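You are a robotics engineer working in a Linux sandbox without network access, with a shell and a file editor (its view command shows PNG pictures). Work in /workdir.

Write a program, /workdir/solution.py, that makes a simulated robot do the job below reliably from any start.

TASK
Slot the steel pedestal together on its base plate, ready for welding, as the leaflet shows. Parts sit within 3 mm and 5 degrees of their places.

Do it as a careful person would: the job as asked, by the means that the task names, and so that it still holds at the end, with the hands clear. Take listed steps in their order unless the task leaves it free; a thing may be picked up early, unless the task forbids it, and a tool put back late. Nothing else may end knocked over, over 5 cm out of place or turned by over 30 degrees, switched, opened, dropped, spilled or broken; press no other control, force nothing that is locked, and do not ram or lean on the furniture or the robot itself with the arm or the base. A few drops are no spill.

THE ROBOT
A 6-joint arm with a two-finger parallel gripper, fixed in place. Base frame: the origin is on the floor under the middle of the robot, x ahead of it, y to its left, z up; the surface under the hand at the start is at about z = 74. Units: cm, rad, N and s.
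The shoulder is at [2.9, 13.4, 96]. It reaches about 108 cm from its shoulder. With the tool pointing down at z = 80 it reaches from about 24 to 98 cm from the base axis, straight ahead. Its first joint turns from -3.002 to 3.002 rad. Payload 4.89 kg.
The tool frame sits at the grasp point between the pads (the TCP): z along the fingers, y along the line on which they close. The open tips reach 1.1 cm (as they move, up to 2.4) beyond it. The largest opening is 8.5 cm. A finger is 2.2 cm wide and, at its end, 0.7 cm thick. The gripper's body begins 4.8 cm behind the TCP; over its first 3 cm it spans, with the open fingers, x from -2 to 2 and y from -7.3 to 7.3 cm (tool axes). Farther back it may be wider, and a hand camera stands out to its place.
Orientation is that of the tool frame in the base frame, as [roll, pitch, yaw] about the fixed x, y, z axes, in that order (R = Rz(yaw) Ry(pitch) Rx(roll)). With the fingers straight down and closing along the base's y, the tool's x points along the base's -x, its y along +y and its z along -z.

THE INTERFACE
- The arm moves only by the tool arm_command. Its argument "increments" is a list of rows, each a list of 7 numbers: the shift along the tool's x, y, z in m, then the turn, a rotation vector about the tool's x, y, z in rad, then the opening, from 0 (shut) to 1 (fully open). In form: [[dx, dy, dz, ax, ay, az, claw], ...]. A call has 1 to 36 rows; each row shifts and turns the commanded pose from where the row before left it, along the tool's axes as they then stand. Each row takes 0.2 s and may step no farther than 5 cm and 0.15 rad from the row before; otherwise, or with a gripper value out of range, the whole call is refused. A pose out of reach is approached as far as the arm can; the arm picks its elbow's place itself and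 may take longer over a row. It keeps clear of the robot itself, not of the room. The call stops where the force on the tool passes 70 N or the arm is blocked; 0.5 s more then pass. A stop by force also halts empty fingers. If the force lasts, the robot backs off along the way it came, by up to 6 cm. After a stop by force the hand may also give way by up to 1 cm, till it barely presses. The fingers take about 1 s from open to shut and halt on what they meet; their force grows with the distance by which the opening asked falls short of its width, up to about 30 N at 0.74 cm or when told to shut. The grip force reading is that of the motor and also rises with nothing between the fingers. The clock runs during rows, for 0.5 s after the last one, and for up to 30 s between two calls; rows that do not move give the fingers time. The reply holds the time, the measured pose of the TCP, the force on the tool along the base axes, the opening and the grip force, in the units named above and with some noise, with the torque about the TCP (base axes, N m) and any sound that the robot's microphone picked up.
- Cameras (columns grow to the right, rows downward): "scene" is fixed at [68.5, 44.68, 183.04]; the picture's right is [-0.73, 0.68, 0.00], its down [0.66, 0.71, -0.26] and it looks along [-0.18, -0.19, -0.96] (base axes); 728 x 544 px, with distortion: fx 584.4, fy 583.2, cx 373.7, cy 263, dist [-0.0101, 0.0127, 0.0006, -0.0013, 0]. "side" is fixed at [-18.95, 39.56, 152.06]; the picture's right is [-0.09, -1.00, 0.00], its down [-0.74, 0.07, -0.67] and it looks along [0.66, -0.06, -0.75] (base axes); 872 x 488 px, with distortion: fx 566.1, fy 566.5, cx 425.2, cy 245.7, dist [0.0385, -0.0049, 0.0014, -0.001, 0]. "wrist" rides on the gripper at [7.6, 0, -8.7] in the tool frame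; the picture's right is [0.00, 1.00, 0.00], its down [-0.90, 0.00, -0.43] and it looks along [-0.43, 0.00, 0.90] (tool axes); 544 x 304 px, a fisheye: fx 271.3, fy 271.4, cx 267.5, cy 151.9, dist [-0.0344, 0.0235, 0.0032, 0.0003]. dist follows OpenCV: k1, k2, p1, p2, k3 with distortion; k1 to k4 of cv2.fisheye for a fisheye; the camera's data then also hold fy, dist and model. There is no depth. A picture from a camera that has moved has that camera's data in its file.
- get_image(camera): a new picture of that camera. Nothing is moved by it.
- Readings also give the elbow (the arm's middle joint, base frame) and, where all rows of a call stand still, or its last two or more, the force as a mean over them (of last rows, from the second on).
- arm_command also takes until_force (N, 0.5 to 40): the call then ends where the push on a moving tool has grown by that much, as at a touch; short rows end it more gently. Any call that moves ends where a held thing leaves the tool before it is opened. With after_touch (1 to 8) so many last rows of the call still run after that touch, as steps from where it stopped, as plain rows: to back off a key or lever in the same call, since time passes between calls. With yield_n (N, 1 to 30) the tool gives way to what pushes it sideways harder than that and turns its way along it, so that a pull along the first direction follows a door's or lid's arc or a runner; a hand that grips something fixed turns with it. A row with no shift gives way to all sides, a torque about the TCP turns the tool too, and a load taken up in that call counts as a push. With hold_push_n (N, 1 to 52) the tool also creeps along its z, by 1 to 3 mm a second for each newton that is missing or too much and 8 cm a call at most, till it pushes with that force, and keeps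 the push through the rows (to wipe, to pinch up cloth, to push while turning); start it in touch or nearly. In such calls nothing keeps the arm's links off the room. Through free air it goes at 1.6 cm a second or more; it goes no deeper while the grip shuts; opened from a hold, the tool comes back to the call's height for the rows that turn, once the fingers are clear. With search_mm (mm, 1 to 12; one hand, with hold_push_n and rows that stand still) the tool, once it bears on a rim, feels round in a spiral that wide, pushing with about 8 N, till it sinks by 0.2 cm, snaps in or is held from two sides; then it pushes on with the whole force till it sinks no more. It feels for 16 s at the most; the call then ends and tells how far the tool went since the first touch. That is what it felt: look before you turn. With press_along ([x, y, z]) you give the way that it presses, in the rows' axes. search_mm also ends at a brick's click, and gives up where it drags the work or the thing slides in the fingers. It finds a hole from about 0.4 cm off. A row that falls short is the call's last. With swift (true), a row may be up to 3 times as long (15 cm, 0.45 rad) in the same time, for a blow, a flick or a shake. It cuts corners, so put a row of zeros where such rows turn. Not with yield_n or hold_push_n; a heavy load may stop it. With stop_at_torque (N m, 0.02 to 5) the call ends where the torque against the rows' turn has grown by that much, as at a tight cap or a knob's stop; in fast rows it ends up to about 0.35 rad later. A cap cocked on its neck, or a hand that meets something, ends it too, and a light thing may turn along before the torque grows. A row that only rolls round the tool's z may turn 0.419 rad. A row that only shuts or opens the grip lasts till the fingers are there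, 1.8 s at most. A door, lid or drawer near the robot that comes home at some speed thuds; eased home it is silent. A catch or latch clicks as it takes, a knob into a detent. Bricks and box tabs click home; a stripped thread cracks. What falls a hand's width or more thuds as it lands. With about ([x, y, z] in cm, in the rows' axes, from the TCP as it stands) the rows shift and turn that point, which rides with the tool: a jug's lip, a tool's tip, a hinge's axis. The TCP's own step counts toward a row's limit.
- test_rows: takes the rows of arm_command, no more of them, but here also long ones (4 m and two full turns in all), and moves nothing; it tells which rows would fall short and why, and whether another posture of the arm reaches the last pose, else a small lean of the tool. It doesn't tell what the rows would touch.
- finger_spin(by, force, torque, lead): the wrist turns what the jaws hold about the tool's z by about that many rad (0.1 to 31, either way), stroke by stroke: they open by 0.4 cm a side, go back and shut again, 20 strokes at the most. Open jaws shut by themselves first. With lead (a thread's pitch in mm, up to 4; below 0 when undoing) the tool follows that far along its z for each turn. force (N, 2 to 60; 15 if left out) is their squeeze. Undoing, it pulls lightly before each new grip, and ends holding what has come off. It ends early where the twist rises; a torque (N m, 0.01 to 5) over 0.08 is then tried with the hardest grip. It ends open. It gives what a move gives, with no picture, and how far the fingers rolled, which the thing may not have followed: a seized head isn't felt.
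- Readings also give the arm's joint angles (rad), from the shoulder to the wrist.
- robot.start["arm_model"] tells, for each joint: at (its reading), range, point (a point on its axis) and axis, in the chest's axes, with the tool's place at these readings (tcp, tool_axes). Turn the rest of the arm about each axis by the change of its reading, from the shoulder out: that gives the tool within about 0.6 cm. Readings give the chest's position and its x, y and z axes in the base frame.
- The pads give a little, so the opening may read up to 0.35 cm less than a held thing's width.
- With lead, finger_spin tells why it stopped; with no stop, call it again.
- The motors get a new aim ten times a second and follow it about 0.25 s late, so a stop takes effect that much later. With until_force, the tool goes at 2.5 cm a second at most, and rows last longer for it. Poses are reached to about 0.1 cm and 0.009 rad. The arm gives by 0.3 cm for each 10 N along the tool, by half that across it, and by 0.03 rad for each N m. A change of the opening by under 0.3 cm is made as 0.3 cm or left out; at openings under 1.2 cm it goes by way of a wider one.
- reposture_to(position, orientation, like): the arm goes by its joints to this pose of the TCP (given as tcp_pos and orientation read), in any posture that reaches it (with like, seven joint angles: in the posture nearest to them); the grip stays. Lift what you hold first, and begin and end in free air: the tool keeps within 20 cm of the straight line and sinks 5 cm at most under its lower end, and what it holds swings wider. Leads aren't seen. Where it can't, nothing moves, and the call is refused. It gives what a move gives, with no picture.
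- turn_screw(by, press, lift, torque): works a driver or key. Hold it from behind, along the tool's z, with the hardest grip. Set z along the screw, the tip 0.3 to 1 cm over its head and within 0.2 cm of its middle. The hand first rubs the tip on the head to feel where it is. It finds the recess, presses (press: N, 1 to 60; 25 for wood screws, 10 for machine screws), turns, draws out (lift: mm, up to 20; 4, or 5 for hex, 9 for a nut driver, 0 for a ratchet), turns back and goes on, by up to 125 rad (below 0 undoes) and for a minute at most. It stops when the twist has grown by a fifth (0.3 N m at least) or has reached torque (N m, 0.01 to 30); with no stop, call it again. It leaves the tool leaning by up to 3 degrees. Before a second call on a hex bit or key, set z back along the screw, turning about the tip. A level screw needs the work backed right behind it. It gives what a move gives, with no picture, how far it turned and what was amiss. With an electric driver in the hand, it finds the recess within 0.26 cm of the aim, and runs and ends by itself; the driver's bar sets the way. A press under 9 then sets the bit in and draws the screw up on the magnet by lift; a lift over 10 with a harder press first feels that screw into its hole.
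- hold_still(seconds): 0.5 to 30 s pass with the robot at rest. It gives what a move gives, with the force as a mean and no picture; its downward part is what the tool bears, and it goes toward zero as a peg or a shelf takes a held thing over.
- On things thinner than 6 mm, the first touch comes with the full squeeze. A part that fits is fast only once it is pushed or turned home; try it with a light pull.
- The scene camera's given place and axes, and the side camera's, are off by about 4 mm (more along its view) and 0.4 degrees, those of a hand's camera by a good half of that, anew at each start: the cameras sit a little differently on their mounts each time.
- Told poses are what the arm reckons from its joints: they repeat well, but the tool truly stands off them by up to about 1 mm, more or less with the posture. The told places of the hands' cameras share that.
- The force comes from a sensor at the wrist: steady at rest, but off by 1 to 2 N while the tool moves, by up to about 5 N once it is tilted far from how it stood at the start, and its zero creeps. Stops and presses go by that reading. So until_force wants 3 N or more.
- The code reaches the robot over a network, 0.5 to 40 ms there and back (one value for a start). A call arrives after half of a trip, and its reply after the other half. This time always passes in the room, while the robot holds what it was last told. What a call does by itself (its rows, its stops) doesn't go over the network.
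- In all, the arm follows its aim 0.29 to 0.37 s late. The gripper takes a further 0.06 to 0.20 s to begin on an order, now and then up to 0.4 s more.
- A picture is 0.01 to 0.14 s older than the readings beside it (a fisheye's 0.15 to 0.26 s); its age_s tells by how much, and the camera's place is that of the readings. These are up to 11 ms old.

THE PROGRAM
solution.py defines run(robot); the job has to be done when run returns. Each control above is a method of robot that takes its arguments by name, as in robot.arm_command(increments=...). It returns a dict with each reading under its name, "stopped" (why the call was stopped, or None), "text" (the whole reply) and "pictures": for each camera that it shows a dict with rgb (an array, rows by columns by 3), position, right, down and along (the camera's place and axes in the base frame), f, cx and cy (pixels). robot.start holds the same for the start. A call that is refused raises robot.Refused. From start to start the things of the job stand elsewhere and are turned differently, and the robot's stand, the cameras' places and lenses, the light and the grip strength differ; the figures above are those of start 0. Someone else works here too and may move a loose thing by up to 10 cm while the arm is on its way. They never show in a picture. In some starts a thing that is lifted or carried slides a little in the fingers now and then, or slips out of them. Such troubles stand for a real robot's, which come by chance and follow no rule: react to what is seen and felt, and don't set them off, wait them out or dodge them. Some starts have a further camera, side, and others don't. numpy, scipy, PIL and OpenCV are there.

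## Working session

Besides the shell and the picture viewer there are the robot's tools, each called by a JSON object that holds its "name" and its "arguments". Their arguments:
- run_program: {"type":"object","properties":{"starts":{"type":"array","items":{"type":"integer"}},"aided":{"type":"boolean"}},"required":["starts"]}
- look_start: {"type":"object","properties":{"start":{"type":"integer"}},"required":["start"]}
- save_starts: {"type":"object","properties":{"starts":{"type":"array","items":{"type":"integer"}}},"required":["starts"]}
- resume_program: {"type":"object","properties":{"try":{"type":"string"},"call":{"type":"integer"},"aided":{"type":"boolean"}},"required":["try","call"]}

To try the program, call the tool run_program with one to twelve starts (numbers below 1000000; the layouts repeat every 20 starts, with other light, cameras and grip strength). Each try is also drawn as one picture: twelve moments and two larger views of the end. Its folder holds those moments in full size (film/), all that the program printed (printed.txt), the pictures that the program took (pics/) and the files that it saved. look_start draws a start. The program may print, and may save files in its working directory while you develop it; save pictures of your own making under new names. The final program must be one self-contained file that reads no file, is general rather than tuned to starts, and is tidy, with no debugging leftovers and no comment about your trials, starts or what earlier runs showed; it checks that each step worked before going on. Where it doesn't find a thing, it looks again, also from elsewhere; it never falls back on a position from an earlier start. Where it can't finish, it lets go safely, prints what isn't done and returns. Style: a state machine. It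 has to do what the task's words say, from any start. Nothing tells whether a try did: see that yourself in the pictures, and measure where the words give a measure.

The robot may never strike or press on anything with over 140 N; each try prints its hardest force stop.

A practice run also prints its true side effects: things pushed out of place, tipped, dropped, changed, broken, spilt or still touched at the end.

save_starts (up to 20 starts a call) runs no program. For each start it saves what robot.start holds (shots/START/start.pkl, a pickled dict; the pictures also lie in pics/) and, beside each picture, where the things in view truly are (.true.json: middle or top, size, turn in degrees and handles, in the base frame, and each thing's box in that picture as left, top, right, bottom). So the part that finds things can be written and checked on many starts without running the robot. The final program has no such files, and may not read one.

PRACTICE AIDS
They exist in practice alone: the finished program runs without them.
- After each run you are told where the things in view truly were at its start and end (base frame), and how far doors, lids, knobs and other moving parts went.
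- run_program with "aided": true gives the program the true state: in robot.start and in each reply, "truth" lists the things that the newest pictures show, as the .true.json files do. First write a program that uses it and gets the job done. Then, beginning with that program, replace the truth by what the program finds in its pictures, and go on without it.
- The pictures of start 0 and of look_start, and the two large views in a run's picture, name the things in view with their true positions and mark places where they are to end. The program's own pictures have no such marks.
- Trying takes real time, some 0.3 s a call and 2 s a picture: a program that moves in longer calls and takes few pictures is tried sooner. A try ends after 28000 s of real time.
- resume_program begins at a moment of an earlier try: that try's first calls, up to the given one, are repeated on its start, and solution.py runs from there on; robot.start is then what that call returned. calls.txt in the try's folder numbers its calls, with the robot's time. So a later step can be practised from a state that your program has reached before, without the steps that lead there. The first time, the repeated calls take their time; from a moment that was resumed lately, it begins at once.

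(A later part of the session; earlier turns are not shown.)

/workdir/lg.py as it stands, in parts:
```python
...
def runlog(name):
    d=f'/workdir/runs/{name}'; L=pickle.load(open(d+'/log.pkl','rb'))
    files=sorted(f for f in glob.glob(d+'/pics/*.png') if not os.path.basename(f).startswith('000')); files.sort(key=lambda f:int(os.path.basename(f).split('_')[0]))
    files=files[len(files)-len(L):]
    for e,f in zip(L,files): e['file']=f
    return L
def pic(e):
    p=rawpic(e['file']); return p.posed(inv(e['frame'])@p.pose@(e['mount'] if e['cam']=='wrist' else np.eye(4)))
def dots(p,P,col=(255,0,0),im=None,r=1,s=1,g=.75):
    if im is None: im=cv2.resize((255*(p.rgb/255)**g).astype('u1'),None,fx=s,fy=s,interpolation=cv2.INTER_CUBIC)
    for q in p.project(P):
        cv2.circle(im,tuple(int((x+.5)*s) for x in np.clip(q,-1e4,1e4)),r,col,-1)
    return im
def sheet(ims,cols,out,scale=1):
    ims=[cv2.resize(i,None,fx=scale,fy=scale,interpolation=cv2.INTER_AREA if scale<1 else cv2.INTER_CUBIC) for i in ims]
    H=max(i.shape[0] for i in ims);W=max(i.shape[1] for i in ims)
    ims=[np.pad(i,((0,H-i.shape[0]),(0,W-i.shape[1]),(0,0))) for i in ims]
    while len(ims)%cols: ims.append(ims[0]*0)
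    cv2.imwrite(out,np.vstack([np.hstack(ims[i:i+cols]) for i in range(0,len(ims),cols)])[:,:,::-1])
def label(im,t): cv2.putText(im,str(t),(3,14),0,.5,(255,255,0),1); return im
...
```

```bash
cd /workdir; cat src/p4_arm.py; cat src/p3_parts.py
```

```text
# ---------------------------------------------------------------- the arm

WRIST_CAMERA, WRIST_VIEW = np.array([7.6, 0, -8.7]), np.array([-0.43, 0, 0.9])
FIRST_AXIS, SHOULDER_OFFSET, WRIST_LINK, HAND_LENGTH = np.array([6.0, 0, 96]), 13.4, 10.0, 24.2


class Trouble(Exception):
    """A step did not go as planned."""


def row_between(a, b):
    return [*(inv(a) @ b)[:3, 3] / 100, *turn_between(a, b)]


class Arm:
    """The robot's arm and cameras, spoken to in the work frame."""

    def __init__(self, robot):
        self.robot = robot
        self.reading = robot.start
        self.frame = pose_of(z=BENCH_HEIGHT)
        self.mount = np.eye(4)
        self.bias = np.zeros(3)
        self.eyes = []
        self.aim = self.pose
        self.opening = min(self.width, FULL_OPENING)
        self.fixed_cameras = [name for name in robot.start["pictures"] if name != "wrist"]

    @property
    def told(self):
        return pose_of(*self.reading["tcp_pos"], *self.reading["orientation"][::-1])

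    @property
    def pose(self):
        return inv(self.frame) @ shifted(self.told, *self.bias)

    @property
    def width(self):
        return self.reading["width"]

    @property
    def force(self):
        return self.reading["contact_force"] @ self.frame[:3, :3]

    def rebase(self, change):
        self.frame = self.frame @ change
        self.aim = inv(change) @ self.aim

    # ---- what it can reach

    def posture(self, poses):
        """How far out from the shoulder and how far over it the forearm ends, and the last joint's angle."""
        poses = self.frame @ poses
        x, y, z = (poses[..., :3, i] for i in range(3))
        wrist = poses[..., :3, 3] - HAND_LENGTH * z - FIRST_AXIS
        bearing = (np.arctan2(wrist[..., 1], wrist[..., 0])
                   - np.arcsin(np.minimum(1, SHOULDER_OFFSET / norm(wrist[..., :2], axis=-1))))
        outward = np.stack([np.cos(bearing), np.sin(bearing), 0 * bearing], -1)
        link = np.cross(np.cross([0, 0, 1], outward), z)
        end = wrist + WRIST_LINK * link / (norm(link, axis=-1, keepdims=True) + 1e-9)
        return (end * outward).sum(-1), end[..., 2], np.arctan2(-(link * y).sum(-1), (link * x).sum(-1))

    def twist(self, poses):
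        return self.posture(poses)[2]

    def reaches(self, poses):
        out, up, twist = self.posture(poses)
        return (out > 10) & (np.hypot(out, up) < 78.5) & (abs(twist) < 2.85)

    def turning(self, start, goal, shares):
        """Poses that far from start to goal, turned the way round that the last joint allows."""
        roll = self.twist(goal) - self.twist(start)
        swing = turn_between(start, goal @ pose_of(yaw=-roll))
        poses = start + np.multiply.outer(shares, goal - start)
        turns = Rotation.from_rotvec(np.outer(shares, swing)) * Rotation.from_rotvec(np.outer(shares, [0, 0, roll]))
        poses[:, :3, :3] = start[:3, :3] @ turns.as_matrix()
        return poses

    def can_visit(self, *goals):
        """Asks the robot whether it could go through these poses."""
        poses = [self.aim]
        for goal in goals:
            poses += list(self.turning(poses[-1], goal, np.arange(1, 6) / 5))
        rows = [[*map(float, row_between(a, b)), 0.0] for a, b in zip(poses, poses[1:])]
        try:
            return not self.robot.test_rows(increments=rows).get("would fall short")
        except self.robot.Refused:
            return False

    # ---- seeing

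    def picture(self, data):
        picture = Picture(data)
        return picture.posed(inv(self.frame) @ picture.pose)

    def look(self, camera="wrist"):
        data = self.robot.get_image(camera=camera)["pictures"][camera]
        picture = self.picture(data)
        if camera != "wrist":
            return picture
        self.eyes.append((self.told, np.array(data["position"])))
        return picture.posed(picture.pose @ self.mount)

    def find_bias(self):
        """How far the TCP's readings lie, sideways, from where the wrist camera's places put it."""
        terms = np.vstack([np.c_[told[:2, :3], np.eye(2)] for told, _ in self.eyes] + [[0, 0, 1, 0, 0]])
        gaps = np.concatenate([eye[:2] - told[:2, 3] for told, eye in self.eyes] + [WRIST_CAMERA[2:]])
        self.bias[:2] = np.linalg.lstsq(terms, gaps, rcond=None)[0][3:]

    # ---- moving

    def send(self, goals, step, still=0, **options):
        """Runs rows through these poses; gives why they were stopped, or None."""
        rows, claw = [], float(np.clip(self.opening / FULL_OPENING, 0, 1))
        for goal in goals:
            for pose in poses_between(self.aim, goal, step):
                rows.append([*map(float, row_between(self.aim, pose)), claw])
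                self.aim = pose
        rows += [[0.0] * 6 + [claw]] * still
        for first in range(0, len(rows), 36):
            try:
                self.reading = self.robot.arm_command(increments=rows[first:first + 36], **options)
            except self.robot.Refused as refusal:
                self.aim = self.pose
                raise Trouble(refusal)
            if self.reading["stopped"]:
                self.aim = self.pose
                return self.reading["stopped"]
        return None

    def move(self, *goals, step=4.0, still=0):
        """Goes through free air by way of these poses."""
        stopped = self.send(goals, step, still)
        pose = self.pose
        gap, turn = self.aim[:3, 3] - pose[:3, 3], turn_between(pose, self.aim)
        if stopped or norm(gap) > 2.0 or norm(turn) > 0.2:
            self.aim = pose
            raise Trouble(stopped or "the arm fell short of its aim")
        self.aim = shifted(pose, *np.clip(gap, -0.07, 0.07))
        self.aim[:3, :3] = pose[:3, :3] @ Rotation.from_rotvec(np.clip(turn, -0.005, 0.005)).as_matrix()

    def feel(self, goal, force, step=0.25):
        """Goes slowly toward a pose; tells whether a touch stopped it."""
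        stopped = self.send([goal], step, until_force=force)
        if stopped and "left the tool" in stopped:
            raise Trouble(stopped)
        return bool(stopped)

    def settle(self, goal, height=0.15):
        """Corrects what the last move left between the hand and this pose."""
        for _ in range(3):
            turned = norm(turn_between(self.pose, goal)) > 0.006
            if not turned and (abs(self.pose - goal)[:3, 3] < (0.045, 0.045, height)).all():
                break
            self.aim = self.pose if turned else shifted(self.aim, *(self.pose - self.aim)[:3, 3])
            self.move(goal, still=1)

    def grip(self, opening):
        self.opening = opening
        self.send([], 1.0, still=3)


# ---------------------------------------------------------------- the parts

UPRIGHT, LYING, UPSIDE_DOWN = 0.0, QUARTER, np.pi    # the ways to rest, as tilts about a part's x
FULL_OPENING = 8.5


def finger_reach(opening):
    """How far the fingertips stand beyond the TCP: they swing forward as they close."""
    return 2.4 - 5.715 + np.sqrt(5.715 ** 2 - (opening / 2 - 0.6) ** 2)


@dataclass(eq=False)
class Grip:
    tips: np.ndarray         # where the fingertips end up, with the tool's axes, in the part's frame
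    width: float
    cost: float = 0.0
    shallow: bool = False    # it holds only if the tips go right down to what the part lies on
    tight: bool = False      # the fingers open as little as they can

    @property
    def hand(self):
        return self.tips @ pose_of(z=-finger_reach(self.width))

    @property
    def opening(self):
        return self.width + (0.7 if self.tight else 1.0 if self.shallow else 1.5)


@dataclass(eq=False)
class Kind:
    name: str
    edges: np.ndarray
    rests: tuple
    grips: list
    seats: list
    stores: list
    depth: float             # how far it sinks into its opening
    spins: int = 2           # in how many positions round its z it looks the same

    def __post_init__(self):
        self.low, self.high = self.edges[:, :3].min(0), self.edges[:, :3].max(0)
        self.centre = (self.low + self.high) / 2
        self.turns = np.array([pose_of(yaw=2 * np.pi * i / self.spins) for i in range(self.spins)])

    def resting(self, rest, slant=0.0, toward=0.0):
        """Its pose when it rests that way on the bench, over the origin; with a slant it leans on something."""
        pose = pose_of(roll=slant) @ pose_of(yaw=toward, roll=rest) @ pose_of(*-self.centre)
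        return shifted(pose, z=-carried(pose, self.edges[:, :3])[:, 2].min())

    def leaning(self):
        """Poses in which it may stand on its end, or be propped up on another thing."""
        if self in RINGS:
            return [self.resting(tilt) for tilt in (0.7, 1.1, 2.4)]
        slants = [(-QUARTER, QUARTER), *product((-0.45, -0.85), np.arange(4) * QUARTER), (-1.2, 0)]
        return [self.resting(self.rests[-1], *slant) for slant in slants]

    def outline(self, pose):
        """The edges of the faces that look upward in that pose, and so are lighter than the rest."""
        face, beyond = self.edges[:, 3:6] @ pose[2, :3], self.edges[:, 6:] @ pose[2, :3]
        return self.edges[(face > 0.45) & (face - beyond > 0.35)]


def plate(name, right_half, spans, seats, stores, depth, holes=()):
    """An upright plate, from the corners of its right half going up.

    It is pinched from above or aslant. Lying flat, it is taken by its edges at one of the spans (x, height).
    """
    corners = right_half + [(-x, z) for x, z in right_half[::-1]]
    edges = placed(pose_of(y=-0.2, roll=QUARTER), slab(corners, 0.4, holes))
    length, height = np.ptp(corners, axis=0)
    pinch = min(3.2, height - 0.8)
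    grips = [Grip(hand_at(x, 0, -reach, 0), 0.4, abs(x) / 3 + (pinch - reach) / 2)
             for x in (0, -length / 5, length / 5) for reach in (pinch, 1.6)]
    grips += [Grip(hand_at(0, 0, -height / 2, 0, lean) @ pose_of(z=0.8), 0.4, 2.0) for lean in (-0.85, 0.85)]
    across = [(x, -span / 2, 0, span) for x, span in spans] + [(0, edges[:, 2].mean(), QUARTER, length)] * bool(length < 7)
    grips += [Grip(pose_of(x, 0, z, roll=-QUARTER) @ hand_at(0, 0, -0.18, heading + flip), span, abs(x) / 5 + heading / 4, True)
              for x, z, heading, span in across for flip in (0, np.pi)]
    return Kind(name, edges, (UPRIGHT, LYING), grips, seats, stores, depth)


def ring(name, radius, spigot, bore, seats):
    """A bored head on a spigot. Lying on its side, it is posed with its y upward."""
    flanks = [(side * (radius if z > -1.6 else spigot), 0, z, 0, 1, 0, side, 0, 0)
              for side in (-1, 1) for z in np.arange(-0.1, -2.5, -0.2)]
    top, end, hole = circle(0, 0, radius - 0.03), circle(0, 0, spigot), circle(0, 0, bore, hole=True)
    edges = np.vstack([both_ways(top, underside(top, 1.6), underside(end, 2.5)), hole, underside(hole, 2.5), flanks])
    width = 2 * radius
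    from_above = [Grip(hand_at(0, 0, -reach, 0), width, 2.4 * (1.35 - reach)) for reach in (1.35, 1.05, 0.8)]
    from_below = [Grip(hand_at(0, 0, -0.3, 0, np.pi), width)]
    from_the_side = [Grip(hand_at(0.55, 0, -0.8, 0, QUARTER), width),
                     Grip(hand_at(0.55, 0, -1.25, 0, QUARTER) @ pose_of(yaw=QUARTER), 2.5, 0.5)]
    grips = [replace(grip, tips=grip.tips @ pose_of(yaw=flip) @ pose_of(x), cost=grip.cost + abs(x))
             for grip in from_above + from_below + from_the_side for flip in (0, np.pi) for x in (0, -0.5, 0.5)]
    grips += [Grip(hand_at(0, 0, 0, 0, lean) @ pose_of(z=1.35 - abs(lean)), width, abs(lean)) for lean in (-0.3, 0.2, 0.4)]
    grips += [Grip(hand_at(radius - 0.92, 0, z, 0, lean) @ pose_of(yaw=flip), width)
              for z, lean in ((-1.4, QUARTER / 2), (-0.88, 3 * QUARTER / 2)) for flip in (0, np.pi)]
    return Kind(name, edges, (UPRIGHT, LYING, UPSIDE_DOWN), grips, seats, [], 0.9, spins=36)


WEB = plate("long web",
            [(2, -5), (2, -5.9), (4, -5.9), (4, -5), (7.5, -5), (7.5, 0), (5.72, 0), (5.72, -2.5), (5.28, -2.5),
             (5.28, 0), (3.55, 0), (3.55, 0.5), (1.95, 0.5), (1.95, 0), (0.22, 0), (0.22, -2.5)],
            [(0, 5), (-5.6, 5), (5.6, 5)],
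            [pose_of(0, y, 6.0) for y in (2, -2)], [pose_of(-28, y, 6.4) for y in (2, 7)], 0.9)
RIB = plate("cross rib", [(1.78, -5), (1.78, -2.5), (2.22, -2.5), (2.22, -5), (5.5, -5), (5.5, -3.75), (2.9, 0)],
            [(0, 5), (-2, 5), (2, 5)],
            [pose_of(x, 0, 6.0, QUARTER) for x in (0, -5.5, 5.5)], [pose_of(24.5, y, 5.4) for y in (-3, 2, 7)], 5.0)
END_PLATE = plate("end plate", [(1, -5.9), (1, -5), (2.9, -5), (2.9, 0)], [(0, 5.9), (-2.3, 5), (2.3, 5)],
                  [pose_of(x, 0, 6.0, QUARTER) for x in (7.77, -7.77)], [pose_of(x, -5, 6.4) for x in (-23, -33)], 0.9)
TOP_PLATE = Kind("top plate",
                 slab(rectangle(0, 0, 17, 5.6), 0.5,
                      [slot(x, y, 1.63, 0.43) for x in (-2.75, 2.75) for y in (-2, 2)]
                      + [slot(x, 0, 0.43, 1.64) for x in (-7, 7)] + [circle(x, 0, 0.87, hole=True) for x in (-2.75, 2.75)]),
                 (UPRIGHT,),
                 [Grip(hand_at(x, 0, -reach, 0), 5.6, abs(x) / 2 - reach, reach < 0.5)
                  for x in (1.7, -1.7, 3.8, -3.8, 7, -7) for reach in (1.05, 0.48)],
                 [pose_of(0, 0, 6.5)], [pose_of(29.5, -11, 2.9)], 0.5)
BUSH = ring("wide bush", 1.25, 0.83, 0.5, [pose_of(x, 0, 8.1) for x in (-2.75, 2.75)])
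LUG = plate("lifting lug",
            [(0.8, -3.8), (0.8, -3.3), (1.5, -3.3)]
            + [(1.5 * np.cos(a), 1.5 * np.sin(a) - 1.5) for a in np.radians(np.arange(0, 90, 12))], [(0, 3.8)],
            [pose_of(x, 0, 9.8, QUARTER) for x in (7, -7)], [pose_of(x, -11.5, 4.7) for x in (-24, -32)], 0.5,
            [circle(0, -1.5, 0.62, hole=True)])
BOSS = ring("corner boss", 1.0, 0.66, 0.4, [pose_of(x, y, 2.6) for x, y in CORNERS])
ORDER, RINGS = (WEB, RIB, END_PLATE, TOP_PLATE, BUSH, LUG, BOSS), (BUSH, BOSS)


@dataclass(eq=False)
class Part:
    kind: Kind
    pose: np.ndarray

    @property
    def middle(self):
        return carried(self.pose, self.kind.centre)

    @property
    def bottom(self):
        return carried(self.pose, self.kind.edges[:, :3])[:, 2].min()

    @property
    def foot(self):
        return np.array([*self.middle[:2], self.bottom])

    @property
    def box(self):
        return self.pose @ pose_of(*self.kind.centre), (self.kind.high - self.kind.low) / 2

    @property
    def boxes(self):
        """Like box, but in steps down a cross rib's sloping shoulders."""
        if self.kind is not RIB:
            return [self.box]
        return [(self.pose @ pose_of(z=-2.5 - drop / 2), np.array([3.42 + 0.69 * drop, 0.2, 2.5 - drop / 2]))
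                for drop in (0, 0.75, 1.5, 2.25, 3)]

    @property
    def rest(self):
        tilt = np.arccos(np.clip(self.pose[2, 2], -1, 1))
        return min(self.kind.rests, key=lambda rest: abs(rest - tilt))

    def moved(self, x=0.0, y=0.0, z=0.0, yaw=0.0, pitch=0.0, roll=0.0):
        """The part shifted, and turned about its middle."""
        middle = self.middle
        return Part(self.kind, pose_of(*middle + (x, y, z), yaw, pitch, roll) @ shifted(self.pose, *-middle))

    def levelled(self):
        """The part resting squarely, if that is within what a measurement may be off."""
        yaw = np.arctan2(self.pose[1, 0], self.pose[0, 0])
        level = Part(self.kind, pose_of(yaw=yaw) @ self.kind.resting(self.rest))
        level = level.moved(*self.middle - level.middle)
        gaps = carried(level.pose, self.kind.edges[:, :3]) - carried(self.pose, self.kind.edges[:, :3])
        return level if norm(gaps, axis=1).max() < 0.3 else self

    def sits_at(self, seat, within):
        turn = min(norm(turn_between(self.pose @ turn, seat.pose)) for turn in self.kind.turns)
        return norm(self.middle - seat.middle) < within and turn < 0.15


# ---------------------------------------------------------------- finding parts

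ANY_WAY, ON_THE_LEVEL = (1, 1, 1, 0.2, 0.1, 0.1), (0.5, 0.5, 0, 0.05, 0, 0)


def measure(pictures, part, spread):
    """The part as fitted to the pictures from where it is expected, and the share of it that was seen."""
    outline = part.kind.outline(part.pose)

    def views(numbers):
        expected = placed(part.moved(*numbers).pose, outline)
        return [(picture, expected) for picture in pictures]

    numbers, share = fit_edges(views, np.zeros(6), spread, bright_metal, (5, 3, 2, 1.5))
    return part.moved(*numbers), share


def looks_yellow(picture, part):
    """Glare may whiten a boss's top, so its flank counts too."""
    inside = carried(part.pose, 0.2 * part.kind.centre + 0.8 * part.kind.edges[None, :, :3])
    red, blue = (picture.sample(picture.rgb[..., i], inside, 0) for i in (0, 2))
    return (red - blue > 0.25 * (red + 20)).mean() > 0.22


def confirm(picture, part):
    """The part as the picture shows it, or None if it is not where it is thought to be."""
    found, share = measure([picture], part, ON_THE_LEVEL)
    shift = carried(inv(part.pose), found.middle) - part.kind.centre
    if part.rest == UPRIGHT and part.kind not in (TOP_PLATE, *RINGS):
        return part if share > 0.45 and abs(shift[1]) < 0.3 else None    # seen from its end, its length tells little
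    return found if share > 0.45 and norm(shift) < 0.4 else None


def sightings(picture, kind, poses, place, radius, boxes):
    """What looks like such a part in one of the poses, turned any way, round a place and apart from the boxes.

    Gives pairs of a score and a part, the best first.
    """
    found = []
    for pose in poses:
        turn = 2 * np.pi if abs(pose[2, 2]) < 0.99 else 0 if kind in RINGS else np.pi
        pose = shifted(pose, z=place[2])
        fits = match_outline(picture, bright_metal, placed(pose, kind.outline(pose)), place, radius, turn, boxes)
        found += [(score, Part(kind, shift @ pose)) for score, shift in fits]
    found = [(score, part) for score, part in found if looks_yellow(picture, part) == (kind is BOSS)]
    return sorted(found, key=lambda sighting: -sighting[0])


def identify(pictures, kind, place, boxes, guesses):
    """The parts of that kind that the pictures agree on round a place, each with the share of it that was seen."""

    def likeliest(poses, some_pictures, count):
        seen = [sighting for picture in some_pictures for sighting in sightings(picture, kind, poses, place, 4.5, boxes)]
        return [part for _, part in sorted(seen, key=lambda sighting: -sighting[0])[:count]]

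    poses = [kind.resting(rest) for rest in kind.rests] + kind.leaning()[:1]
    parts = [part for pose in poses for part in likeliest([pose], pictures, 4)]
    fits = [measure(pictures, part, ANY_WAY) for part in guesses + parts + likeliest(kind.leaning()[1:], pictures[1:2], 10)]
    return [(part, share) for part, share in fits
            if part.bottom > -0.45 and share > (0.5 if kind in RINGS and abs(part.pose[2, 2]) < 0.9 else 0.65)]
```

```bash
cd /workdir; cat src/dev.py x_pat.py; cat off2.py; cat mkres.py; ls runs/024_start42; grep -n -i "shove" runs/024_start42/full.txt | head -30
```

```text
# ======== development hooks (not part of the program)
import time as _time, io as _io
_buf = _io.StringIO(); _print = print
def print(*a): _print(*a, file=_buf)
_J = {}
def _r(a, n=2): return np.round(np.array(a, float), n).tolist()
def _ypr(P): return _r(np.degrees(Rotation.from_matrix(P[:3, :3]).as_euler("xyz"))[::-1], 1)
def _desc(p): return p and f"{p.kind.name} {_r(p.middle)} ypr {_ypr(p.pose)}"
def _hand(P): return f"{_r(P[:3, 3], 1)} lean {np.degrees(np.arccos(np.clip(-P[2, 2], -1, 1))):.0f} twist {np.degrees(_J['job'].arm.twist(P)):.0f}"
def _wrap(name, show, cls=None):
    f = getattr(cls, name) if cls else globals()[name]
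    def g(*a, **k):
        r = f(*a, **k); s = show(r, a)
        if s is not None: print("    ", name, s)
        return r
    if cls: setattr(cls, name, g)
    else: globals()[name] = g
_wrap("fit_edges", lambda r, a: (_r(r[0], 3), round(float(r[1]), 2)) if _J["state"] in ("calibrate", "approach", "carry", "inspect", "review") else None)
_wrap("find_fixture", lambda r, a: (_r(r[0][:3, 3]), _ypr(r[0]), round(float(r[1]), 2)))
_wrap("find_leaflet", lambda r, a: (_r(r[0][:3, 3]), _ypr(r[0]), round(float(r[1]), 2)))
_wrap("sightings", lambda r, a: (a[1].name, [(round(float(s), 2), _r(p.middle[:2], 0), round(p.rest, 1)) for s, p in r[:5]]) if _J["state"] == "scan" else None)
_wrap("find", lambda r, a: (a[1].name, _r(a[2], 1), _desc(r), _true(r or Part(a[1], pose_of(*a[2])))), Job)
_wrap("plan", lambda r, a: (_desc(a[1]), r and (r.means if r.means != "grasp" else "", "pick", _hand(a[1].pose @ r.grip.hand), "w", r.grip.width, "tips", _r(r.grip.tips[:3, 3]), "to", _desc(r.goal), _hand(r.goal.pose @ r.grip.hand))), Planner)
_wrap("move_base", lambda r, a: (_r(a[1][:2, 3]), _ypr(a[1])[0]), Planner)
_wrap("find_bias", lambda r, a: _r(a[0].bias, 3), Arm)
def _true(part):
    J = _J["job"]; T = _J.get("truth")
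    c = [(carried(inv(J.arm.frame), t["centre"]), t) for t in T or [] if part.kind.name in t["name"]]
    if not c: return ""
    q, t = min(c, key=lambda c: norm(c[0] - part.middle))
    return f"TRUE-exp {_r(q - part.middle)} at {_r(q)} yaw {t['yaw']} tilt {t['tilt']}"
class _Spy:
    def __init__(s, r): s._r = r; s.n = 0; s.log = []; s.touches = 0; s.snaps = []
    def __getattr__(s, k):
        v = getattr(s._r, k)
        if k in ("start", "Refused") or not callable(v): return v
        def f(**kw):
            s.touches += kw.get("until_force") == 5
            o = _J["inject"](s, v, kw) if k == "arm_command" and "inject" in _J else v(**kw)
            s.n += 1; J = _J.get("job")
            if k == "test_rows":
                if o.get("would fall short"): print("     test_rows:", str(o["would fall short"])[:200])
            elif k == "get_image" and J:
                A = J.arm; p = J.part or (J.plan and J.plan.goal if _J["state"] == "inspect" else None); _J["truth"] = o.get("truth")
                s.log.append(dict(n=s.n, cam=kw["camera"], frame=A.frame.copy(), mount=A.mount.copy(), tcp=A.pose, held=None if J.held is None else J.held.copy(), state=_J.get("state"),
                                  kind=p and p.kind.name, part=p and p.pose.copy(), truth=o.get("truth"), width=A.width, leaflet=J.world.leaflet))
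                msg = _true(Part(p.kind, A.pose @ J.held) if J.held is not None else p) if p else ""
                print(f"   [{s.n}] pic {kw['camera']} tcp {_r(A.pose[:3, 3])} {msg}")
            elif J and (o.get("stopped") or "until_force" in kw or norm(o["contact_force"][:2]) > 5 or _J["state"] in ("scoop", "release", "shove")):
                P = inv(J.arm.frame) @ pose_of(*(o["tcp_pos"] + J.arm.bias), *o["orientation"][::-1])
                print(f"   [{s.n}] t={o['clock']} {kw.get('until_force', '')} at {_r(P[:3, 3])} F {o['contact_force']} M {o['moment']} w {o['width']} | {str(o['stopped']).split(';')[0].replace('stopped in row','r').replace('the force on the tool changed by as much as was asked','F')}")
            return o
        return f
class _Abort(Exception): pass
def _state(name):
    f = getattr(Job, name)
    def g(self):
        _J["state"] = name
        _J["looks"] = _J.get("looks", 0) + 1 if name in ("scan", "examine", "choose") else 0
        if _J["looks"] > 2 * _J.get("patience", 1e9) and self.tries["recover"]: print("NOTE search aborted"); raise _Abort
        if name == "choose": self.arm.robot.snaps.append(_snap(self))
        else: print(f"== {name} {self.part.kind.name if self.part else ''} call {self.arm.robot.n} t={self.arm.reading.get('clock')} w={self.arm.width}" + (f" lead {self.lead.promise:.2f} {_r(self.lead.place, 1)}" if name in ("scan", "examine") else ""))
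        return f(self)
    setattr(Job, name, g)
for _n in "survey calibrate choose scan examine approach shove scoop grasp carry insert put_aside set_down release inspect review recover finish".split():
    if hasattr(Job, _n): _state(_n)
_fh = Job.feel_home
def _pr(s, hand, depth, rim):
    n = s.arm.robot.touches; r = _fh(s, hand, depth, rim)
    print("     PROBE", s.part.kind.name, r, "off", _r((s.arm.pose - hand)[:3, 3]), "touches", s.arm.robot.touches - n, "slide", round(rim - depth - hand[2, 3], 2)); return r
Job.feel_home = _pr
def _snap(J):
    A, W = J.arm, J.world; pl = lambda ps: [(ORDER.index(p.kind), p.pose.tolist()) for p in ps]
    return dict(n=A.robot.n, frame=A.frame.tolist(), mount=A.mount.tolist(), bias=A.bias.tolist(), leaflet=W.leaflet.tolist(), base=W.base.tolist(), loose=pl(W.loose), empty=pl(W.empty), seated=pl(W.seated), opening=float(A.opening),
                leads=[(float(l.promise), l.place.tolist(), l.kind and ORDER.index(l.kind), float(l.side)) for l in J.leads])
def _restore(J, S):
    A, W = J.arm, J.world; pl = lambda ps: [Part(ORDER[k], np.array(p)) for k, p in ps]
    A.frame, A.mount, A.bias, W.leaflet, W.base = (np.array(S[k]) for k in ("frame", "mount", "bias", "leaflet", "base"))
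    W.loose, W.empty, W.seated = pl(S["loose"]), pl(S["empty"]), pl(S["seated"]); A.aim = A.pose; A.opening = S["opening"]
    J.leads = [Lead(p, np.array(q), None if k is None else ORDER[k], h) for p, q, k, h in S["leads"]]
    J.calibrated = True; J.survey = J.choose; A.robot.n = S["n"]
def run(robot):
    import pickle, traceback
    spy = _Spy(robot); job = _J["job"] = Job(spy); t = _time.time(); _J["state"] = ""
    try:
        if "resume" in _J: _restore(job, _J["resume"])
        if "setup" in _J: _J["setup"](job)
        job.run()
    except _Abort: pass
    except Exception: print("CRASH", traceback.format_exc())
    print("END real", round(_time.time() - t), "s; calls", spy.n, "pics", len(spy.log), "left", [s.kind.name for s in job.world.empty])
    pickle.dump(spy.log, open("log.pkl", "wb")); pickle.dump(spy.snaps, open("snaps.pkl", "wb"))
    open("full.txt", "w").write(_buf.getvalue())
    _print("\n".join(l[:130] for l in _buf.getvalue().split("\n") if l.startswith(("END", "CRASH", "Trace", "  File", "NOTE search")) or "Error" in l)[-500:])
_J["patience"]=60
exec(open('lg.py').read())
class R:
    start=dict(tcp_pos=[50,20,100],orientation=[3.14,0,3.14],width=8.5,pictures={})
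def world(run,n):
    s=[s for s in pickle.load(open(f'runs/{run}/snaps.pkl','rb')) if s['n']<=n][-1]
    A=Arm(R); A.frame=np.array(s['frame']); A.can_visit=lambda *a:True
    W=Planner(A); pl=lambda ps:[Part(ORDER[k],np.array(p)) for k,p in ps]
    W.leaflet,W.base=np.array(s['leaflet']),np.array(s['base']); W.loose,W.empty,W.seated=pl(s['loose']),pl(s['empty']),pl(s['seated'])
    return W
def show(plan,part): return plan and (plan.means,'lean',np.degrees(np.arccos(-(part.pose@plan.grip.hand)[2,2])).round(),plan.grip.width,plan.goal.middle,ypr(plan.goal.pose))
"""mkres.py RUN CALL : writes x_res.py with the last snapshot at or before CALL"""
import pickle,sys
S=[s for s in pickle.load(open(f'runs/{sys.argv[1]}/snaps.pkl','rb')) if s['n']<=int(sys.argv[2])]
s=[x for x in S if x['n']==S[-1]['n']][0]
open('x_res.py','w').write(f'\n_J["resume"] = {s!r}\n'); print('resume at call',s['n'],'loose',len(s['loose']),'seated',len(s['seated']),'leads',len(s['leads']))
calls.txt
film
film.png
full.txt
log.pkl
pics
printed.txt
snaps.pkl
solution.py
158:     plan ('cross rib [21.25, 3.53, 1.6] ypr [-174.2, -0.0, 90.0]', ('shove', 'pick', '[16.0, 5.2, 3.8] lean 0 twist -13', 'w', 0, 'tips', [5.08, -0.2, -0.35], 'to', 'cross rib [26.03, 2.06, 1.6] ypr [-174.2, -0.0, 90.0]', '[20.8, 3.7, 3.8] lean 0 twist -18'))
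162:== shove cross rib call 163 t=302.9 w=0.0
173:     plan ('cross rib [21.53, 3.49, 1.6] ypr [-174.2, -0.0, 90.0]', ('shove', 'pick', '[16.3, 5.1, 3.8] lean 0 twist -13', 'w', 0, 'tips', [5.08, -0.2, -0.35], 'to', 'cross rib [26.31, 2.02, 1.6] ypr [-174.2, -0.0, 90.0]', '[21.0, 3.6, 3.8] lean 0 twist -18'))
177:== shove cross rib call 176 t=339.0 w=0.0
188:     plan ('cross rib [21.56, 3.48, 1.6] ypr [-173.9, -0.0, 90.0]', ('shove', 'pick', '[16.3, 5.1, 3.8] lean 0 twist -14', 'w', 0, 'tips', [5.08, -0.2, -0.35], 'to', 'cross rib [26.35, 2.03, 1.6] ypr [-173.9, -0.0, 90.0]', '[21.1, 3.6, 3.8] lean 0 twist -18'))
192:== shove cross rib call 189 t=377.6 w=0.0
203:     plan ('cross rib [21.57, 3.47, 1.6] ypr [-174.0, -0.0, 90.0]', ('shove', 'pick', '[16.3, 5.1, 3.8] lean 0 twist -14', 'w', 0, 'tips', [5.08, -0.2, -0.35], 'to', 'cross rib [26.35, 2.01, 1.6] ypr [-174.0, -0.0, 90.0]', '[21.1, 3.6, 3.8] lean 0 twist -18'))
207:== shove cross rib call 202 t=412.4 w=0.0
218:     plan ('cross rib [21.56, 3.47, 1.6] ypr [-173.9, -0.0, 90.0]', ('shove', 'pick', '[16.3, 5.1, 3.8] lean 0 twist -14', 'w', 0, 'tips', [5.08, -0.2, -0.35], 'to', 'cross rib [26.35, 2.02, 1.6] ypr [-173.9, -0.0, 90.0]', '[21.1, 3.6, 3.8] lean 0 twist -18'))
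222:== shove cross rib call 215 t=451.4 w=0.0
233:     plan ('cross rib [21.57, 3.46, 1.6] ypr [-174.0, -0.0, 90.0]', ('shove', 'pick', '[16.3, 5.1, 3.8] lean 0 twist -13', 'w', 0, 'tips', [5.08, -0.2, -0.35], 'to', 'cross rib [26.36, 2.0, 1.6] ypr [-174.0, -0.0, 90.0]', '[21.1, 3.6, 3.8] lean 0 twist -18'))
237:== shove cross rib call 228 t=488.6 w=0.0
248:     plan ('cross rib [21.58, 3.46, 1.6] ypr [-174.0, -0.0, 90.0]', ('shove', 'pick', '[16.3, 5.1, 3.8] lean 0 twist -14', 'w', 0, 'tips', [5.08, -0.2, -0.35], 'to', 'cross rib [26.37, 2.01, 1.6] ypr [-174.0, -0.0, 90.0]', '[21.1, 3.6, 3.8] lean 0 twist -18'))
252:== shove cross rib call 241 t=526.4 w=0.0
263:     plan ('cross rib [21.58, 3.46, 1.6] ypr [-173.9, -0.0, 90.0]', ('shove', 'pick', '[16.3, 5.1, 3.8] lean 0 twist -14', 'w', 0, 'tips', [5.08, -0.2, -0.35], 'to', 'cross rib [26.36, 2.01, 1.6] ypr [-173.9, -0.0, 90.0]', '[21.1, 3.6, 3.8] lean 0 twist -18'))
267:== shove cross rib call 254 t=563.1 w=0.0
278:     plan ('cross rib [21.58, 3.45, 1.6] ypr [-173.8, -0.0, 90.0]', ('shove', 'pick', '[16.3, 5.0, 3.8] lean 0 twist -14', 'w', 0, 'tips', [5.08, -0.2, -0.35], 'to', 'cross rib [26.37, 2.01, 1.6] ypr [-173.8, -0.0, 90.0]', '[21.1, 3.6, 3.8] lean 0 twist -18'))
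282:== shove cross rib call 267 t=601.2 w=0.0
293:     plan ('cross rib [21.6, 3.46, 1.6] ypr [-173.8, -0.0, 90.0]', ('shove', 'pick', '[16.3, 5.0, 3.8] lean 0 twist -14', 'w', 0, 'tips', [5.08, -0.2, -0.35], 'to', 'cross rib [26.38, 2.01, 1.6] ypr [-173.8, -0.0, 90.0]', '[21.1, 3.6, 3.8] lean 0 twist -18'))
297:== shove cross rib call 280 t=639.2 w=0.0
308:     plan ('cross rib [21.59, 3.44, 1.6] ypr [-173.8, -0.0, 90.0]', ('shove', 'pick', '[16.3, 5.0, 3.8] lean 0 twist -14', 'w', 0, 'tips', [5.08, -0.2, -0.35], 'to', 'cross rib [26.38, 2.0, 1.6] ypr [-173.8, -0.0, 90.0]', '[21.1, 3.6, 3.8] lean 0 twist -18'))
312:== shove cross rib call 293 t=676.0 w=0.0
323:     plan ('cross rib [21.6, 3.44, 1.6] ypr [-173.9, -0.0, 90.0]', ('shove', 'pick', '[16.3, 5.0, 3.8] lean 0 twist -14', 'w', 0, 'tips', [5.08, -0.2, -0.35], 'to', 'cross rib [26.39, 2.0, 1.6] ypr [-173.9, -0.0, 90.0]', '[21.1, 3.6, 3.8] lean 0 twist -18'))
327:== shove cross rib call 306 t=713.2 w=0.0
338:     plan ('cross rib [21.61, 3.46, 1.6] ypr [-173.9, -0.0, 90.0]', ('shove', 'pick', '[16.3, 5.1, 3.8] lean 0 twist -14', 'w', 0, 'tips', [5.08, -0.2, -0.35], 'to', 'cross rib [26.4, 2.02, 1.6] ypr [-173.9, -0.0, 90.0]', '[21.1, 3.6, 3.8] lean 0 twist -18'))
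342:== shove cross rib call 319 t=750.2 w=0.0
353:     plan ('cross rib [21.59, 3.45, 1.6] ypr [-173.8, -0.0, 90.0]', ('shove', 'pick', '[16.3, 5.0, 3.8] lean 0 twist -14', 'w', 0, 'tips', [5.08, -0.2, -0.35], 'to', 'cross rib [26.38, 2.01, 1.6] ypr [-173.8, -0.0, 90.0]', '[21.1, 3.6, 3.8] lean 0 twist -18'))
357:== shove cross rib call 332 t=788.0 w=0.0
368:     plan ('cross rib [21.6, 3.45, 1.6] ypr [-173.8, -0.0, 90.0]', ('shove', 'pick', '[16.3, 5.0, 3.8] lean 0 twist -14', 'w', 0, 'tips', [5.08, -0.2, -0.35], 'to', 'cross rib [26.39, 2.01, 1.6] ypr [-173.8, -0.0, 90.0]', '[21.1, 3.6, 3.8] lean 0 twist -18'))
372:== shove cross rib call 345 t=826.4 w=0.0
```

```bash
cd /workdir; sed -n 125,200p runs/024_start42/full.txt | cut -c1-220; cat q19.py; cat lg.py
```

```text
== carry cross rib call 129 t=222.4 w=0.4
   [131] pic wrist tcp [5.47, -0.03, 13.24] TRUE-exp [0.07, 0.13, 0.04] at [5.55, 0.1, 11.65] yaw 45.0 tilt 0
     fit_edges ([0.003, 0.001, 0.0, -0.001], 0.96)
== insert cross rib call 131 t=226.8 w=0.4
   [133] t=232.6 5 at [6.06, 0.62, 10.12] F [0.2, -0.5, -0.1] M [0.09, 0.03, 0.0] w 0.4 | r 19: F
   [135] t=240.5 5 at [5.52, 0.01, 5.15] F [-0.5, 0.2, -0.3] M [-0.01, -0.11, -0.02] w 0.4 | r 29: F
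     PROBE cross rib True off [0.02, 0.01, 0.02] touches 1 slide -0.01
== release cross rib call 135 t=240.5 w=0.4
   [136] t=242.0  at [5.52, 0.01, 5.15] F [0.0, 0.3, -0.3] M [-0.04, -0.01, -0.01] w 1.27 | None
   [137] t=243.5  at [5.52, -0.01, 9.14] F [0.0, -0.2, -1.2] M [0.04, 0.0, -0.01] w 1.27 | None
== inspect  call 137 t=243.5 w=1.27
   [139] pic wrist tcp [5.5, -0.03, 13.12] TRUE-exp [0.05, 0.1, 0.05] at [5.55, 0.1, 3.55] yaw 45.0 tilt 0
     fit_edges ([-0.02, -0.106, -0.0, -0.0, 0.0, -0.0], 0.86)
     plan ('cross rib [24.5, 2.0, 2.9] ypr [0.0, 0.0, 0.0]', ('', 'pick', '[24.5, 2.0, 4.6] lean 0 twist 52', 'w', 0.4, 'tips', [0.0, 0.0, -3.2], 'to', 'cross rib [0.0, -0.0, 3.5] ypr [90.0, 0.0, 0.0]', '[-0.0, -0.0, 5.2
== approach cross rib call 140 t=244.8 w=1.27
   [142] pic wrist tcp [24.46, 1.98, 9.11] TRUE-exp [0.07, 0.16, 0.05] at [24.57, 2.16, 2.95] yaw -45.0 tilt 0
     fit_edges ([-0.058, 0.055, -0.0, 0.002, 0.0, 0.0], 0.85)
== grasp cross rib call 142 t=249.4 w=1.89
   [144] t=253.1 5 at [24.52, 2.0, 4.52] F [0.0, 0.1, -0.1] M [-0.01, -0.01, 0.01] w 1.89 | None
== carry cross rib call 146 t=256.4 w=0.4
   [147] t=258.8  at [15.01, 1.17, 12.59] F [-0.2, -0.5, -0.4] M [0.09, -0.04, 0.0] w 0.0 | r 8: the held thing left the tool
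trouble: stopped in row 8: the held thing left the tool; the commanded pose is now the measured one
== recover cross rib call 147 t=258.8 w=0.0
== examine  call 149 t=262.2 w=0.99 lead 1.00 [15.0, 1.2, 0.7]
   [151] pic wrist tcp [13.16, -0.24, 14.37] 
   [153] pic wrist tcp [14.96, -1.1, 14.39] 
   [155] pic wrist tcp [16.78, -0.27, 14.41] 
     find ('cross rib', [15.0, 1.2, 0.7], None, 'TRUE-exp [6.37, 2.47, 3.45] at [21.39, 3.64, 1.65] yaw -39.0 tilt 90')
== examine  call 155 t=268.8 w=8.53 lead 1.00 [24.5, 2.0, 0.4]
   [157] pic wrist tcp [22.67, 0.59, 14.11] 
   [159] pic wrist tcp [24.43, -0.27, 14.13] 
   [161] pic wrist tcp [26.25, 0.62, 14.12] 
     find ('cross rib', [24.5, 2.0, 0.4], 'cross rib [21.25, 3.53, 1.6] ypr [-174.2, -0.0, 90.0]', 'TRUE-exp [0.14, 0.11, 0.05] at [21.39, 3.64, 1.65] yaw -39.0 tilt 90')
     plan ('cross rib [21.25, 3.53, 1.6] ypr [-174.2, -0.0, 90.0]', ('shove', 'pick', '[16.0, 5.2, 3.8] lean 0 twist -13', 'w', 0, 'tips', [5.08, -0.2, -0.35], 'to', 'cross rib [26.03, 2.06, 1.6] ypr [-174.2, -0.0, 90.0]
== approach cross rib call 161 t=284.1 w=8.53
   [163] pic wrist tcp [15.92, 5.15, 8.32] TRUE-exp [0.14, 0.11, 0.05] at [21.39, 3.64, 1.65] yaw -39.0 tilt 90
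     fit_edges ([-0.03, -0.0, -0.0, -0.001, 0.0, -0.0], 1.0)
== shove cross rib call 163 t=302.9 w=0.0
   [164] t=304.2  at [15.91, 5.17, 5.36] F [-0.3, -0.1, -0.2] M [0.01, -0.05, -0.01] w 0.0 | None
   [165] t=307.5 4 at [15.89, 5.15, 3.38] F [-0.4, -0.1, -0.2] M [0.03, -0.06, -0.01] w 0.0 | None
   [166] t=308.6  at [15.9, 5.17, 3.48] F [0.5, -0.2, -0.1] M [0.02, 0.05, -0.01] w 0.0 | None
   [167] t=310.0 6 at [16.65, 4.98, 3.51] F [-0.6, 1.2, -0.1] M [0.03, 0.04, 0.0] w 0.0 | r 4: F
   [168] t=311.7  at [16.17, 5.08, 7.41] F [0.0, -0.1, -0.6] M [0.02, -0.02, -0.02] w 0.0 | None
== examine  call 168 t=311.7 w=0.0 lead 1.00 [26.0, 2.1, 1.4]
   [170] pic wrist tcp [24.19, 0.58, 15.07] 
   [172] pic wrist tcp [25.98, -0.31, 15.09] 
   [174] pic wrist tcp [27.85, 0.62, 15.06] 
     find ('cross rib', [26.0, 2.1, 1.4], 'cross rib [21.53, 3.49, 1.6] ypr [-174.2, -0.0, 90.0]', 'TRUE-exp [0.07, 0.08, 0.05] at [21.6, 3.57, 1.65] yaw -39.0 tilt 90')
     plan ('cross rib [21.53, 3.49, 1.6] ypr [-174.2, -0.0, 90.0]', ('shove', 'pick', '[16.3, 5.1, 3.8] lean 0 twist -13', 'w', 0, 'tips', [5.08, -0.2, -0.35], 'to', 'cross rib [26.31, 2.02, 1.6] ypr [-174.2, -0.0, 90.0]
== approach cross rib call 174 t=319.7 w=8.53
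   [176] pic wrist tcp [16.2, 5.09, 8.29] TRUE-exp [0.07, 0.08, 0.05] at [21.6, 3.57, 1.65] yaw -39.0 tilt 90
     fit_edges ([-0.046, -0.005, -0.0, 0.001, 0.0, -0.0], 1.0)
== shove cross rib call 176 t=339.0 w=0.0
   [177] t=340.4  at [16.21, 5.09, 5.26] F [-0.4, -0.3, 0.0] M [0.05, -0.05, -0.01] w 0.0 | None
   [178] t=343.7 4 at [16.21, 5.04, 3.32] F [0.3, -0.1, -0.6] M [0.02, 0.04, -0.02] w 0.0 | None
   [179] t=344.8  at [16.21, 5.03, 3.42] F [-0.5, 0.2, -0.3] M [-0.03, -0.07, -0.01] w 0.0 | None
   [180] t=346.1 6 at [16.62, 4.98, 3.4] F [-1.5, 1.2, 0.1] M [0.06, -0.08, 0.0] w 0.0 | r 4: F
   [181] t=347.8  at [16.17, 5.09, 7.42] F [0.5, -0.3, -0.8] M [0.05, 0.06, -0.02] w 0.0 | None
== examine  call 181 t=347.8 w=0.0 lead 1.00 [26.3, 2.0, 1.4]
   [183] pic wrist tcp [24.51, 0.56, 15.08] 
   [185] pic wrist tcp [26.3, -0.38, 15.08] 
   [187] pic wrist tcp [28.11, 0.56, 15.09] 
     find ('cross rib', [26.3, 2.0, 1.4], 'cross rib [21.56, 3.48, 1.6] ypr [-173.9, -0.0, 90.0]', 'TRUE-exp [0.04, 0.09, 0.05] at [21.6, 3.57, 1.65] yaw -39.0 tilt 90')
     plan ('cross rib [21.56, 3.48, 1.6] ypr [-173.9, -0.0, 90.0]', ('shove', 'pick', '[16.3, 5.1, 3.8] lean 0 twist -14', 'w', 0, 'tips', [5.08, -0.2, -0.35], 'to', 'cross rib [26.35, 2.03, 1.6] ypr [-173.9, -0.0, 90.0]
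== approach cross rib call 187 t=355.8 w=8.49
   [189] pic wrist tcp [16.29, 5.06, 8.27] TRUE-exp [0.04, 0.09, 0.05] at [21.6, 3.57, 1.65] yaw -39.0 tilt 90
     fit_edges ([-0.006, -0.006, -0.0, -0.0, 0.0, -0.0], 1.0)
== shove cross rib call 189 t=377.6 w=0.0
   [190] t=379.0  at [16.29, 5.05, 5.27] F [-0.5, -0.5, 0.1] M [0.07, -0.07, -0.01] w 0.0 | None
   [191] t=382.3 4 at [16.29, 5.06, 3.34] F [-0.2, 0.2, -0.2] M [-0.03, -0.02, -0.01] w 0.0 | None
   [192] t=383.3  at [16.29, 5.03, 3.44] F [-0.2, 0.1, -0.7] M [-0.02, -0.03, -0.02] w 0.0 | None
   [193] t=384.6 6 at [16.65, 4.96, 3.43] F [-1.1, 1.2, -0.5] M [0.03, -0.07, 0.0] w 0.0 | r 4: F
   [194] t=386.3  at [16.17, 5.12, 7.44] F [0.1, 0.0, -0.1] M [0.0, 0.01, -0.02] w 0.0 | None
== examine  call 194 t=386.3 w=0.0 lead 1.00 [26.3, 2.0, 1.4]
   [196] pic wrist tcp [24.45, 0.61, 15.16] 
   [198] pic wrist tcp [26.33, -0.21, 15.14] 
exec(open('ev_find.py').read().split("if __name__")[0])
ims=[]
for run,n0 in [(a.split(':')[0],int(a.split(':')[1])) for a in sys.argv[1:]]:
    c=[c for c in cases(run) if c[1]==n0][0]; _,_,ns,name,place,_=c; kind=[k for k in ORDER if k.name==name][0]
    E=[e for e in runlog(run) if e['n'] in ns]; P=[pic(e) for e in E]; W=world(run,n0); place=np.array(place,float)
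    fits=sorted(identify(P,kind,place,W.clutter(place[2]),[]),key=lambda f:W.oddness(f[0])-f[1])
    T=[(carried(inv(E[0]['frame']),t['centre']),t) for t in E[1]['truth'] if name in t['name']]; q,t=min(T,key=lambda c:norm(c[0]-place))
    print(run,n0,name,place,'true',q,t['yaw']+45,t['tilt'])
    seen=set()
    for p,s in fits:
        key=tuple(p.middle.round(1))
        if key not in seen: print('   ',round(s,2),W.oddness(p),p.middle.round(2),ypr(p.pose).round(),round(p.bottom,2))
        seen.add(key)
        if len(seen)>3: break
    if not fits: print([[ (round(float(s),2),p.middle.round(1).tolist()) for s,p in sightings(x,kind,[kind.resting(0)],place,4.5,W.clutter(place[2]))[:2]] for x in P], measure(P,Part(kind,pose_of(*q)@pose_of(*-kind.centre)),ANY_WAY)[1])
    for p in P:
        f=fits[0][0] if fits else None
        im=dots(p,carried(f.pose,kind.outline(f.pose)[:,:3]) if f else [q],s=3,r=1); c=(p.project(q)*3).astype(int); im=np.pad(im,((150,150),(150,150),(0,0))); ims.append(im[c[1]:c[1]+300,c[0]:c[0]+300])
sheet(ims,6,'v/a.png')
import pickle,json,glob,sys,os
exec(''.join(open(f).read() for f in sorted(glob.glob('/workdir/src/p[1-9]_*.py'))))
np.set_printoptions(precision=3,suppress=True,linewidth=170)
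def rawpic(path):
    d=json.load(open(path[:-4]+'.json')); d['rgb']=cv2.imread(path)[:,:,::-1]; return Picture(d)
def runlog(name):
    d=f'/workdir/runs/{name}'; L=pickle.load(open(d+'/log.pkl','rb'))
    files=sorted(f for f in glob.glob(d+'/pics/*.png') if not os.path.basename(f).startswith('000')); files.sort(key=lambda f:int(os.path.basename(f).split('_')[0]))
    files=files[len(files)-len(L):]
    for e,f in zip(L,files): e['file']=f
    return L
def pic(e):
    p=rawpic(e['file']); return p.posed(inv(e['frame'])@p.pose@(e['mount'] if e['cam']=='wrist' else np.eye(4)))
def dots(p,P,col=(255,0,0),im=None,r=1,s=1,g=.75):
    if im is None: im=cv2.resize((255*(p.rgb/255)**g).astype('u1'),None,fx=s,fy=s,interpolation=cv2.INTER_CUBIC)
    for q in p.project(P):
        cv2.circle(im,tuple(int((x+.5)*s) for x in np.clip(q,-1e4,1e4)),r,col,-1)
    return im
def sheet(ims,cols,out,scale=1):
    ims=[cv2.resize(i,None,fx=scale,fy=scale,interpolation=cv2.INTER_AREA if scale<1 else cv2.INTER_CUBIC) for i in ims]
    H=max(i.shape[0] for i in ims);W=max(i.shape[1] for i in ims)
    ims=[np.pad(i,((0,H-i.shape[0]),(0,W-i.shape[1]),(0,0))) for i in ims]
    while len(ims)%cols: ims.append(ims[0]*0)
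    cv2.imwrite(out,np.vstack([np.hstack(ims[i:i+cols]) for i in range(0,len(ims),cols)])[:,:,::-1])
def label(im,t): cv2.putText(im,str(t),(3,14),0,.5,(255,255,0),1); return im
def ypr(P): return np.degrees(Rotation.from_matrix(P[:3,:3]).as_euler('xyz'))[::-1]
```

```bash
cd /workdir; cat > q22.py <<'E'
exec(open('lg.py').read())
run=sys.argv[1]; ns=list(map(int,sys.argv[2:]))
E=[e for e in runlog(run) if e['n'] in ns]
sheet([label(dots(pic(e),[(0,0,0)],s=1.5),e['n']) for e in E],2,'v/a.png')
E
python3 q22.py 024_start42 170 172 174 176; cat src/p2_find.py | head -40
```

```text
# ---------------------------------------------------------------- the bench

BENCH_HEIGHT, BENCH = 74.0, (0.0, 12.0, 120.0, 70.0)
BASE_TOP, RACK_TOP = 1.0, 1.4
BASE = (0.0, 0.0, 24.0, 14.0)
RACKS = ((-28.0, -3.0, 21.0, 25.0), (29.5, -3.0, 24.0, 25.0))
CORNERS = ((-10.3, 5.2), (10.3, 5.2), (-10.3, -5.2), (10.3, -5.2))
BASE_RIM = polygon(rectangle(*BASE), 1.0)
BASE_OUTLINE = np.vstack([BASE_RIM] + [circle(x, y, 0.72, hole=True) for x, y in CORNERS]
                         + [slot(x, y, 2.03, 0.44) for x in (-3, 3) for y in (-2, 2)]
                         + [slot(x, 0, 0.44, 2.03) for x in (-7.77, 7.77)])
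LEAFLET_WIDTH, LEAFLET_HEIGHT, LEAFLET_LEAN, LEAFLET_FOOT = 42.0, 30.5, np.radians(30), 17.0


def block(x, y, length, width, top):
    """A box (pose, half sizes) that reaches from under the bench's top up to that height."""
    return pose_of(x, y, top - 5), np.array([length / 2, width / 2, 5])


def rim_boxes(frame, x, y, length, width, top):
    """Thin boxes along the four sides of a slab."""
    half, middle = np.array([length, width, top]) / 2, frame @ pose_of(x, y, top / 2)
    return [(middle @ pose_of(*side * axis * half), half * (1 - axis) + 0.15) for axis in np.eye(3)[:2] for side in (-1, 1)]


BENCH_BOX, BASE_BOX = block(0, 0, 400, 400, 0), block(*BASE, BASE_TOP)
WALL_BOXES = [(pose_of(-112), np.array([50, 200, 200])), (pose_of(-62, -32), np.array([11, 12, 60]))]    # with the extinguisher
RACK_BOXES = ([block(*rack, RACK_TOP) for rack in RACKS] + [block(x, -11, 1.2, 5.0, 2.4) for x in (24, 35)]
              + [block(x, -14, 1.2, 1.2, 1.9) for x in (-37, -19, 19, 40)])


def on_bench(point, margin):
    return (abs(point[:2] - np.array(BENCH[:2])) < np.array(BENCH[2:]) / 2 - margin).all()


def leaflet_boxes(leaflet):
    sheet = leaflet @ pose_of(roll=-LEAFLET_LEAN) @ pose_of(z=LEAFLET_HEIGHT / 2)
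    return [(sheet, np.array([LEAFLET_WIDTH, 0.6, LEAFLET_HEIGHT]) / 2),
```

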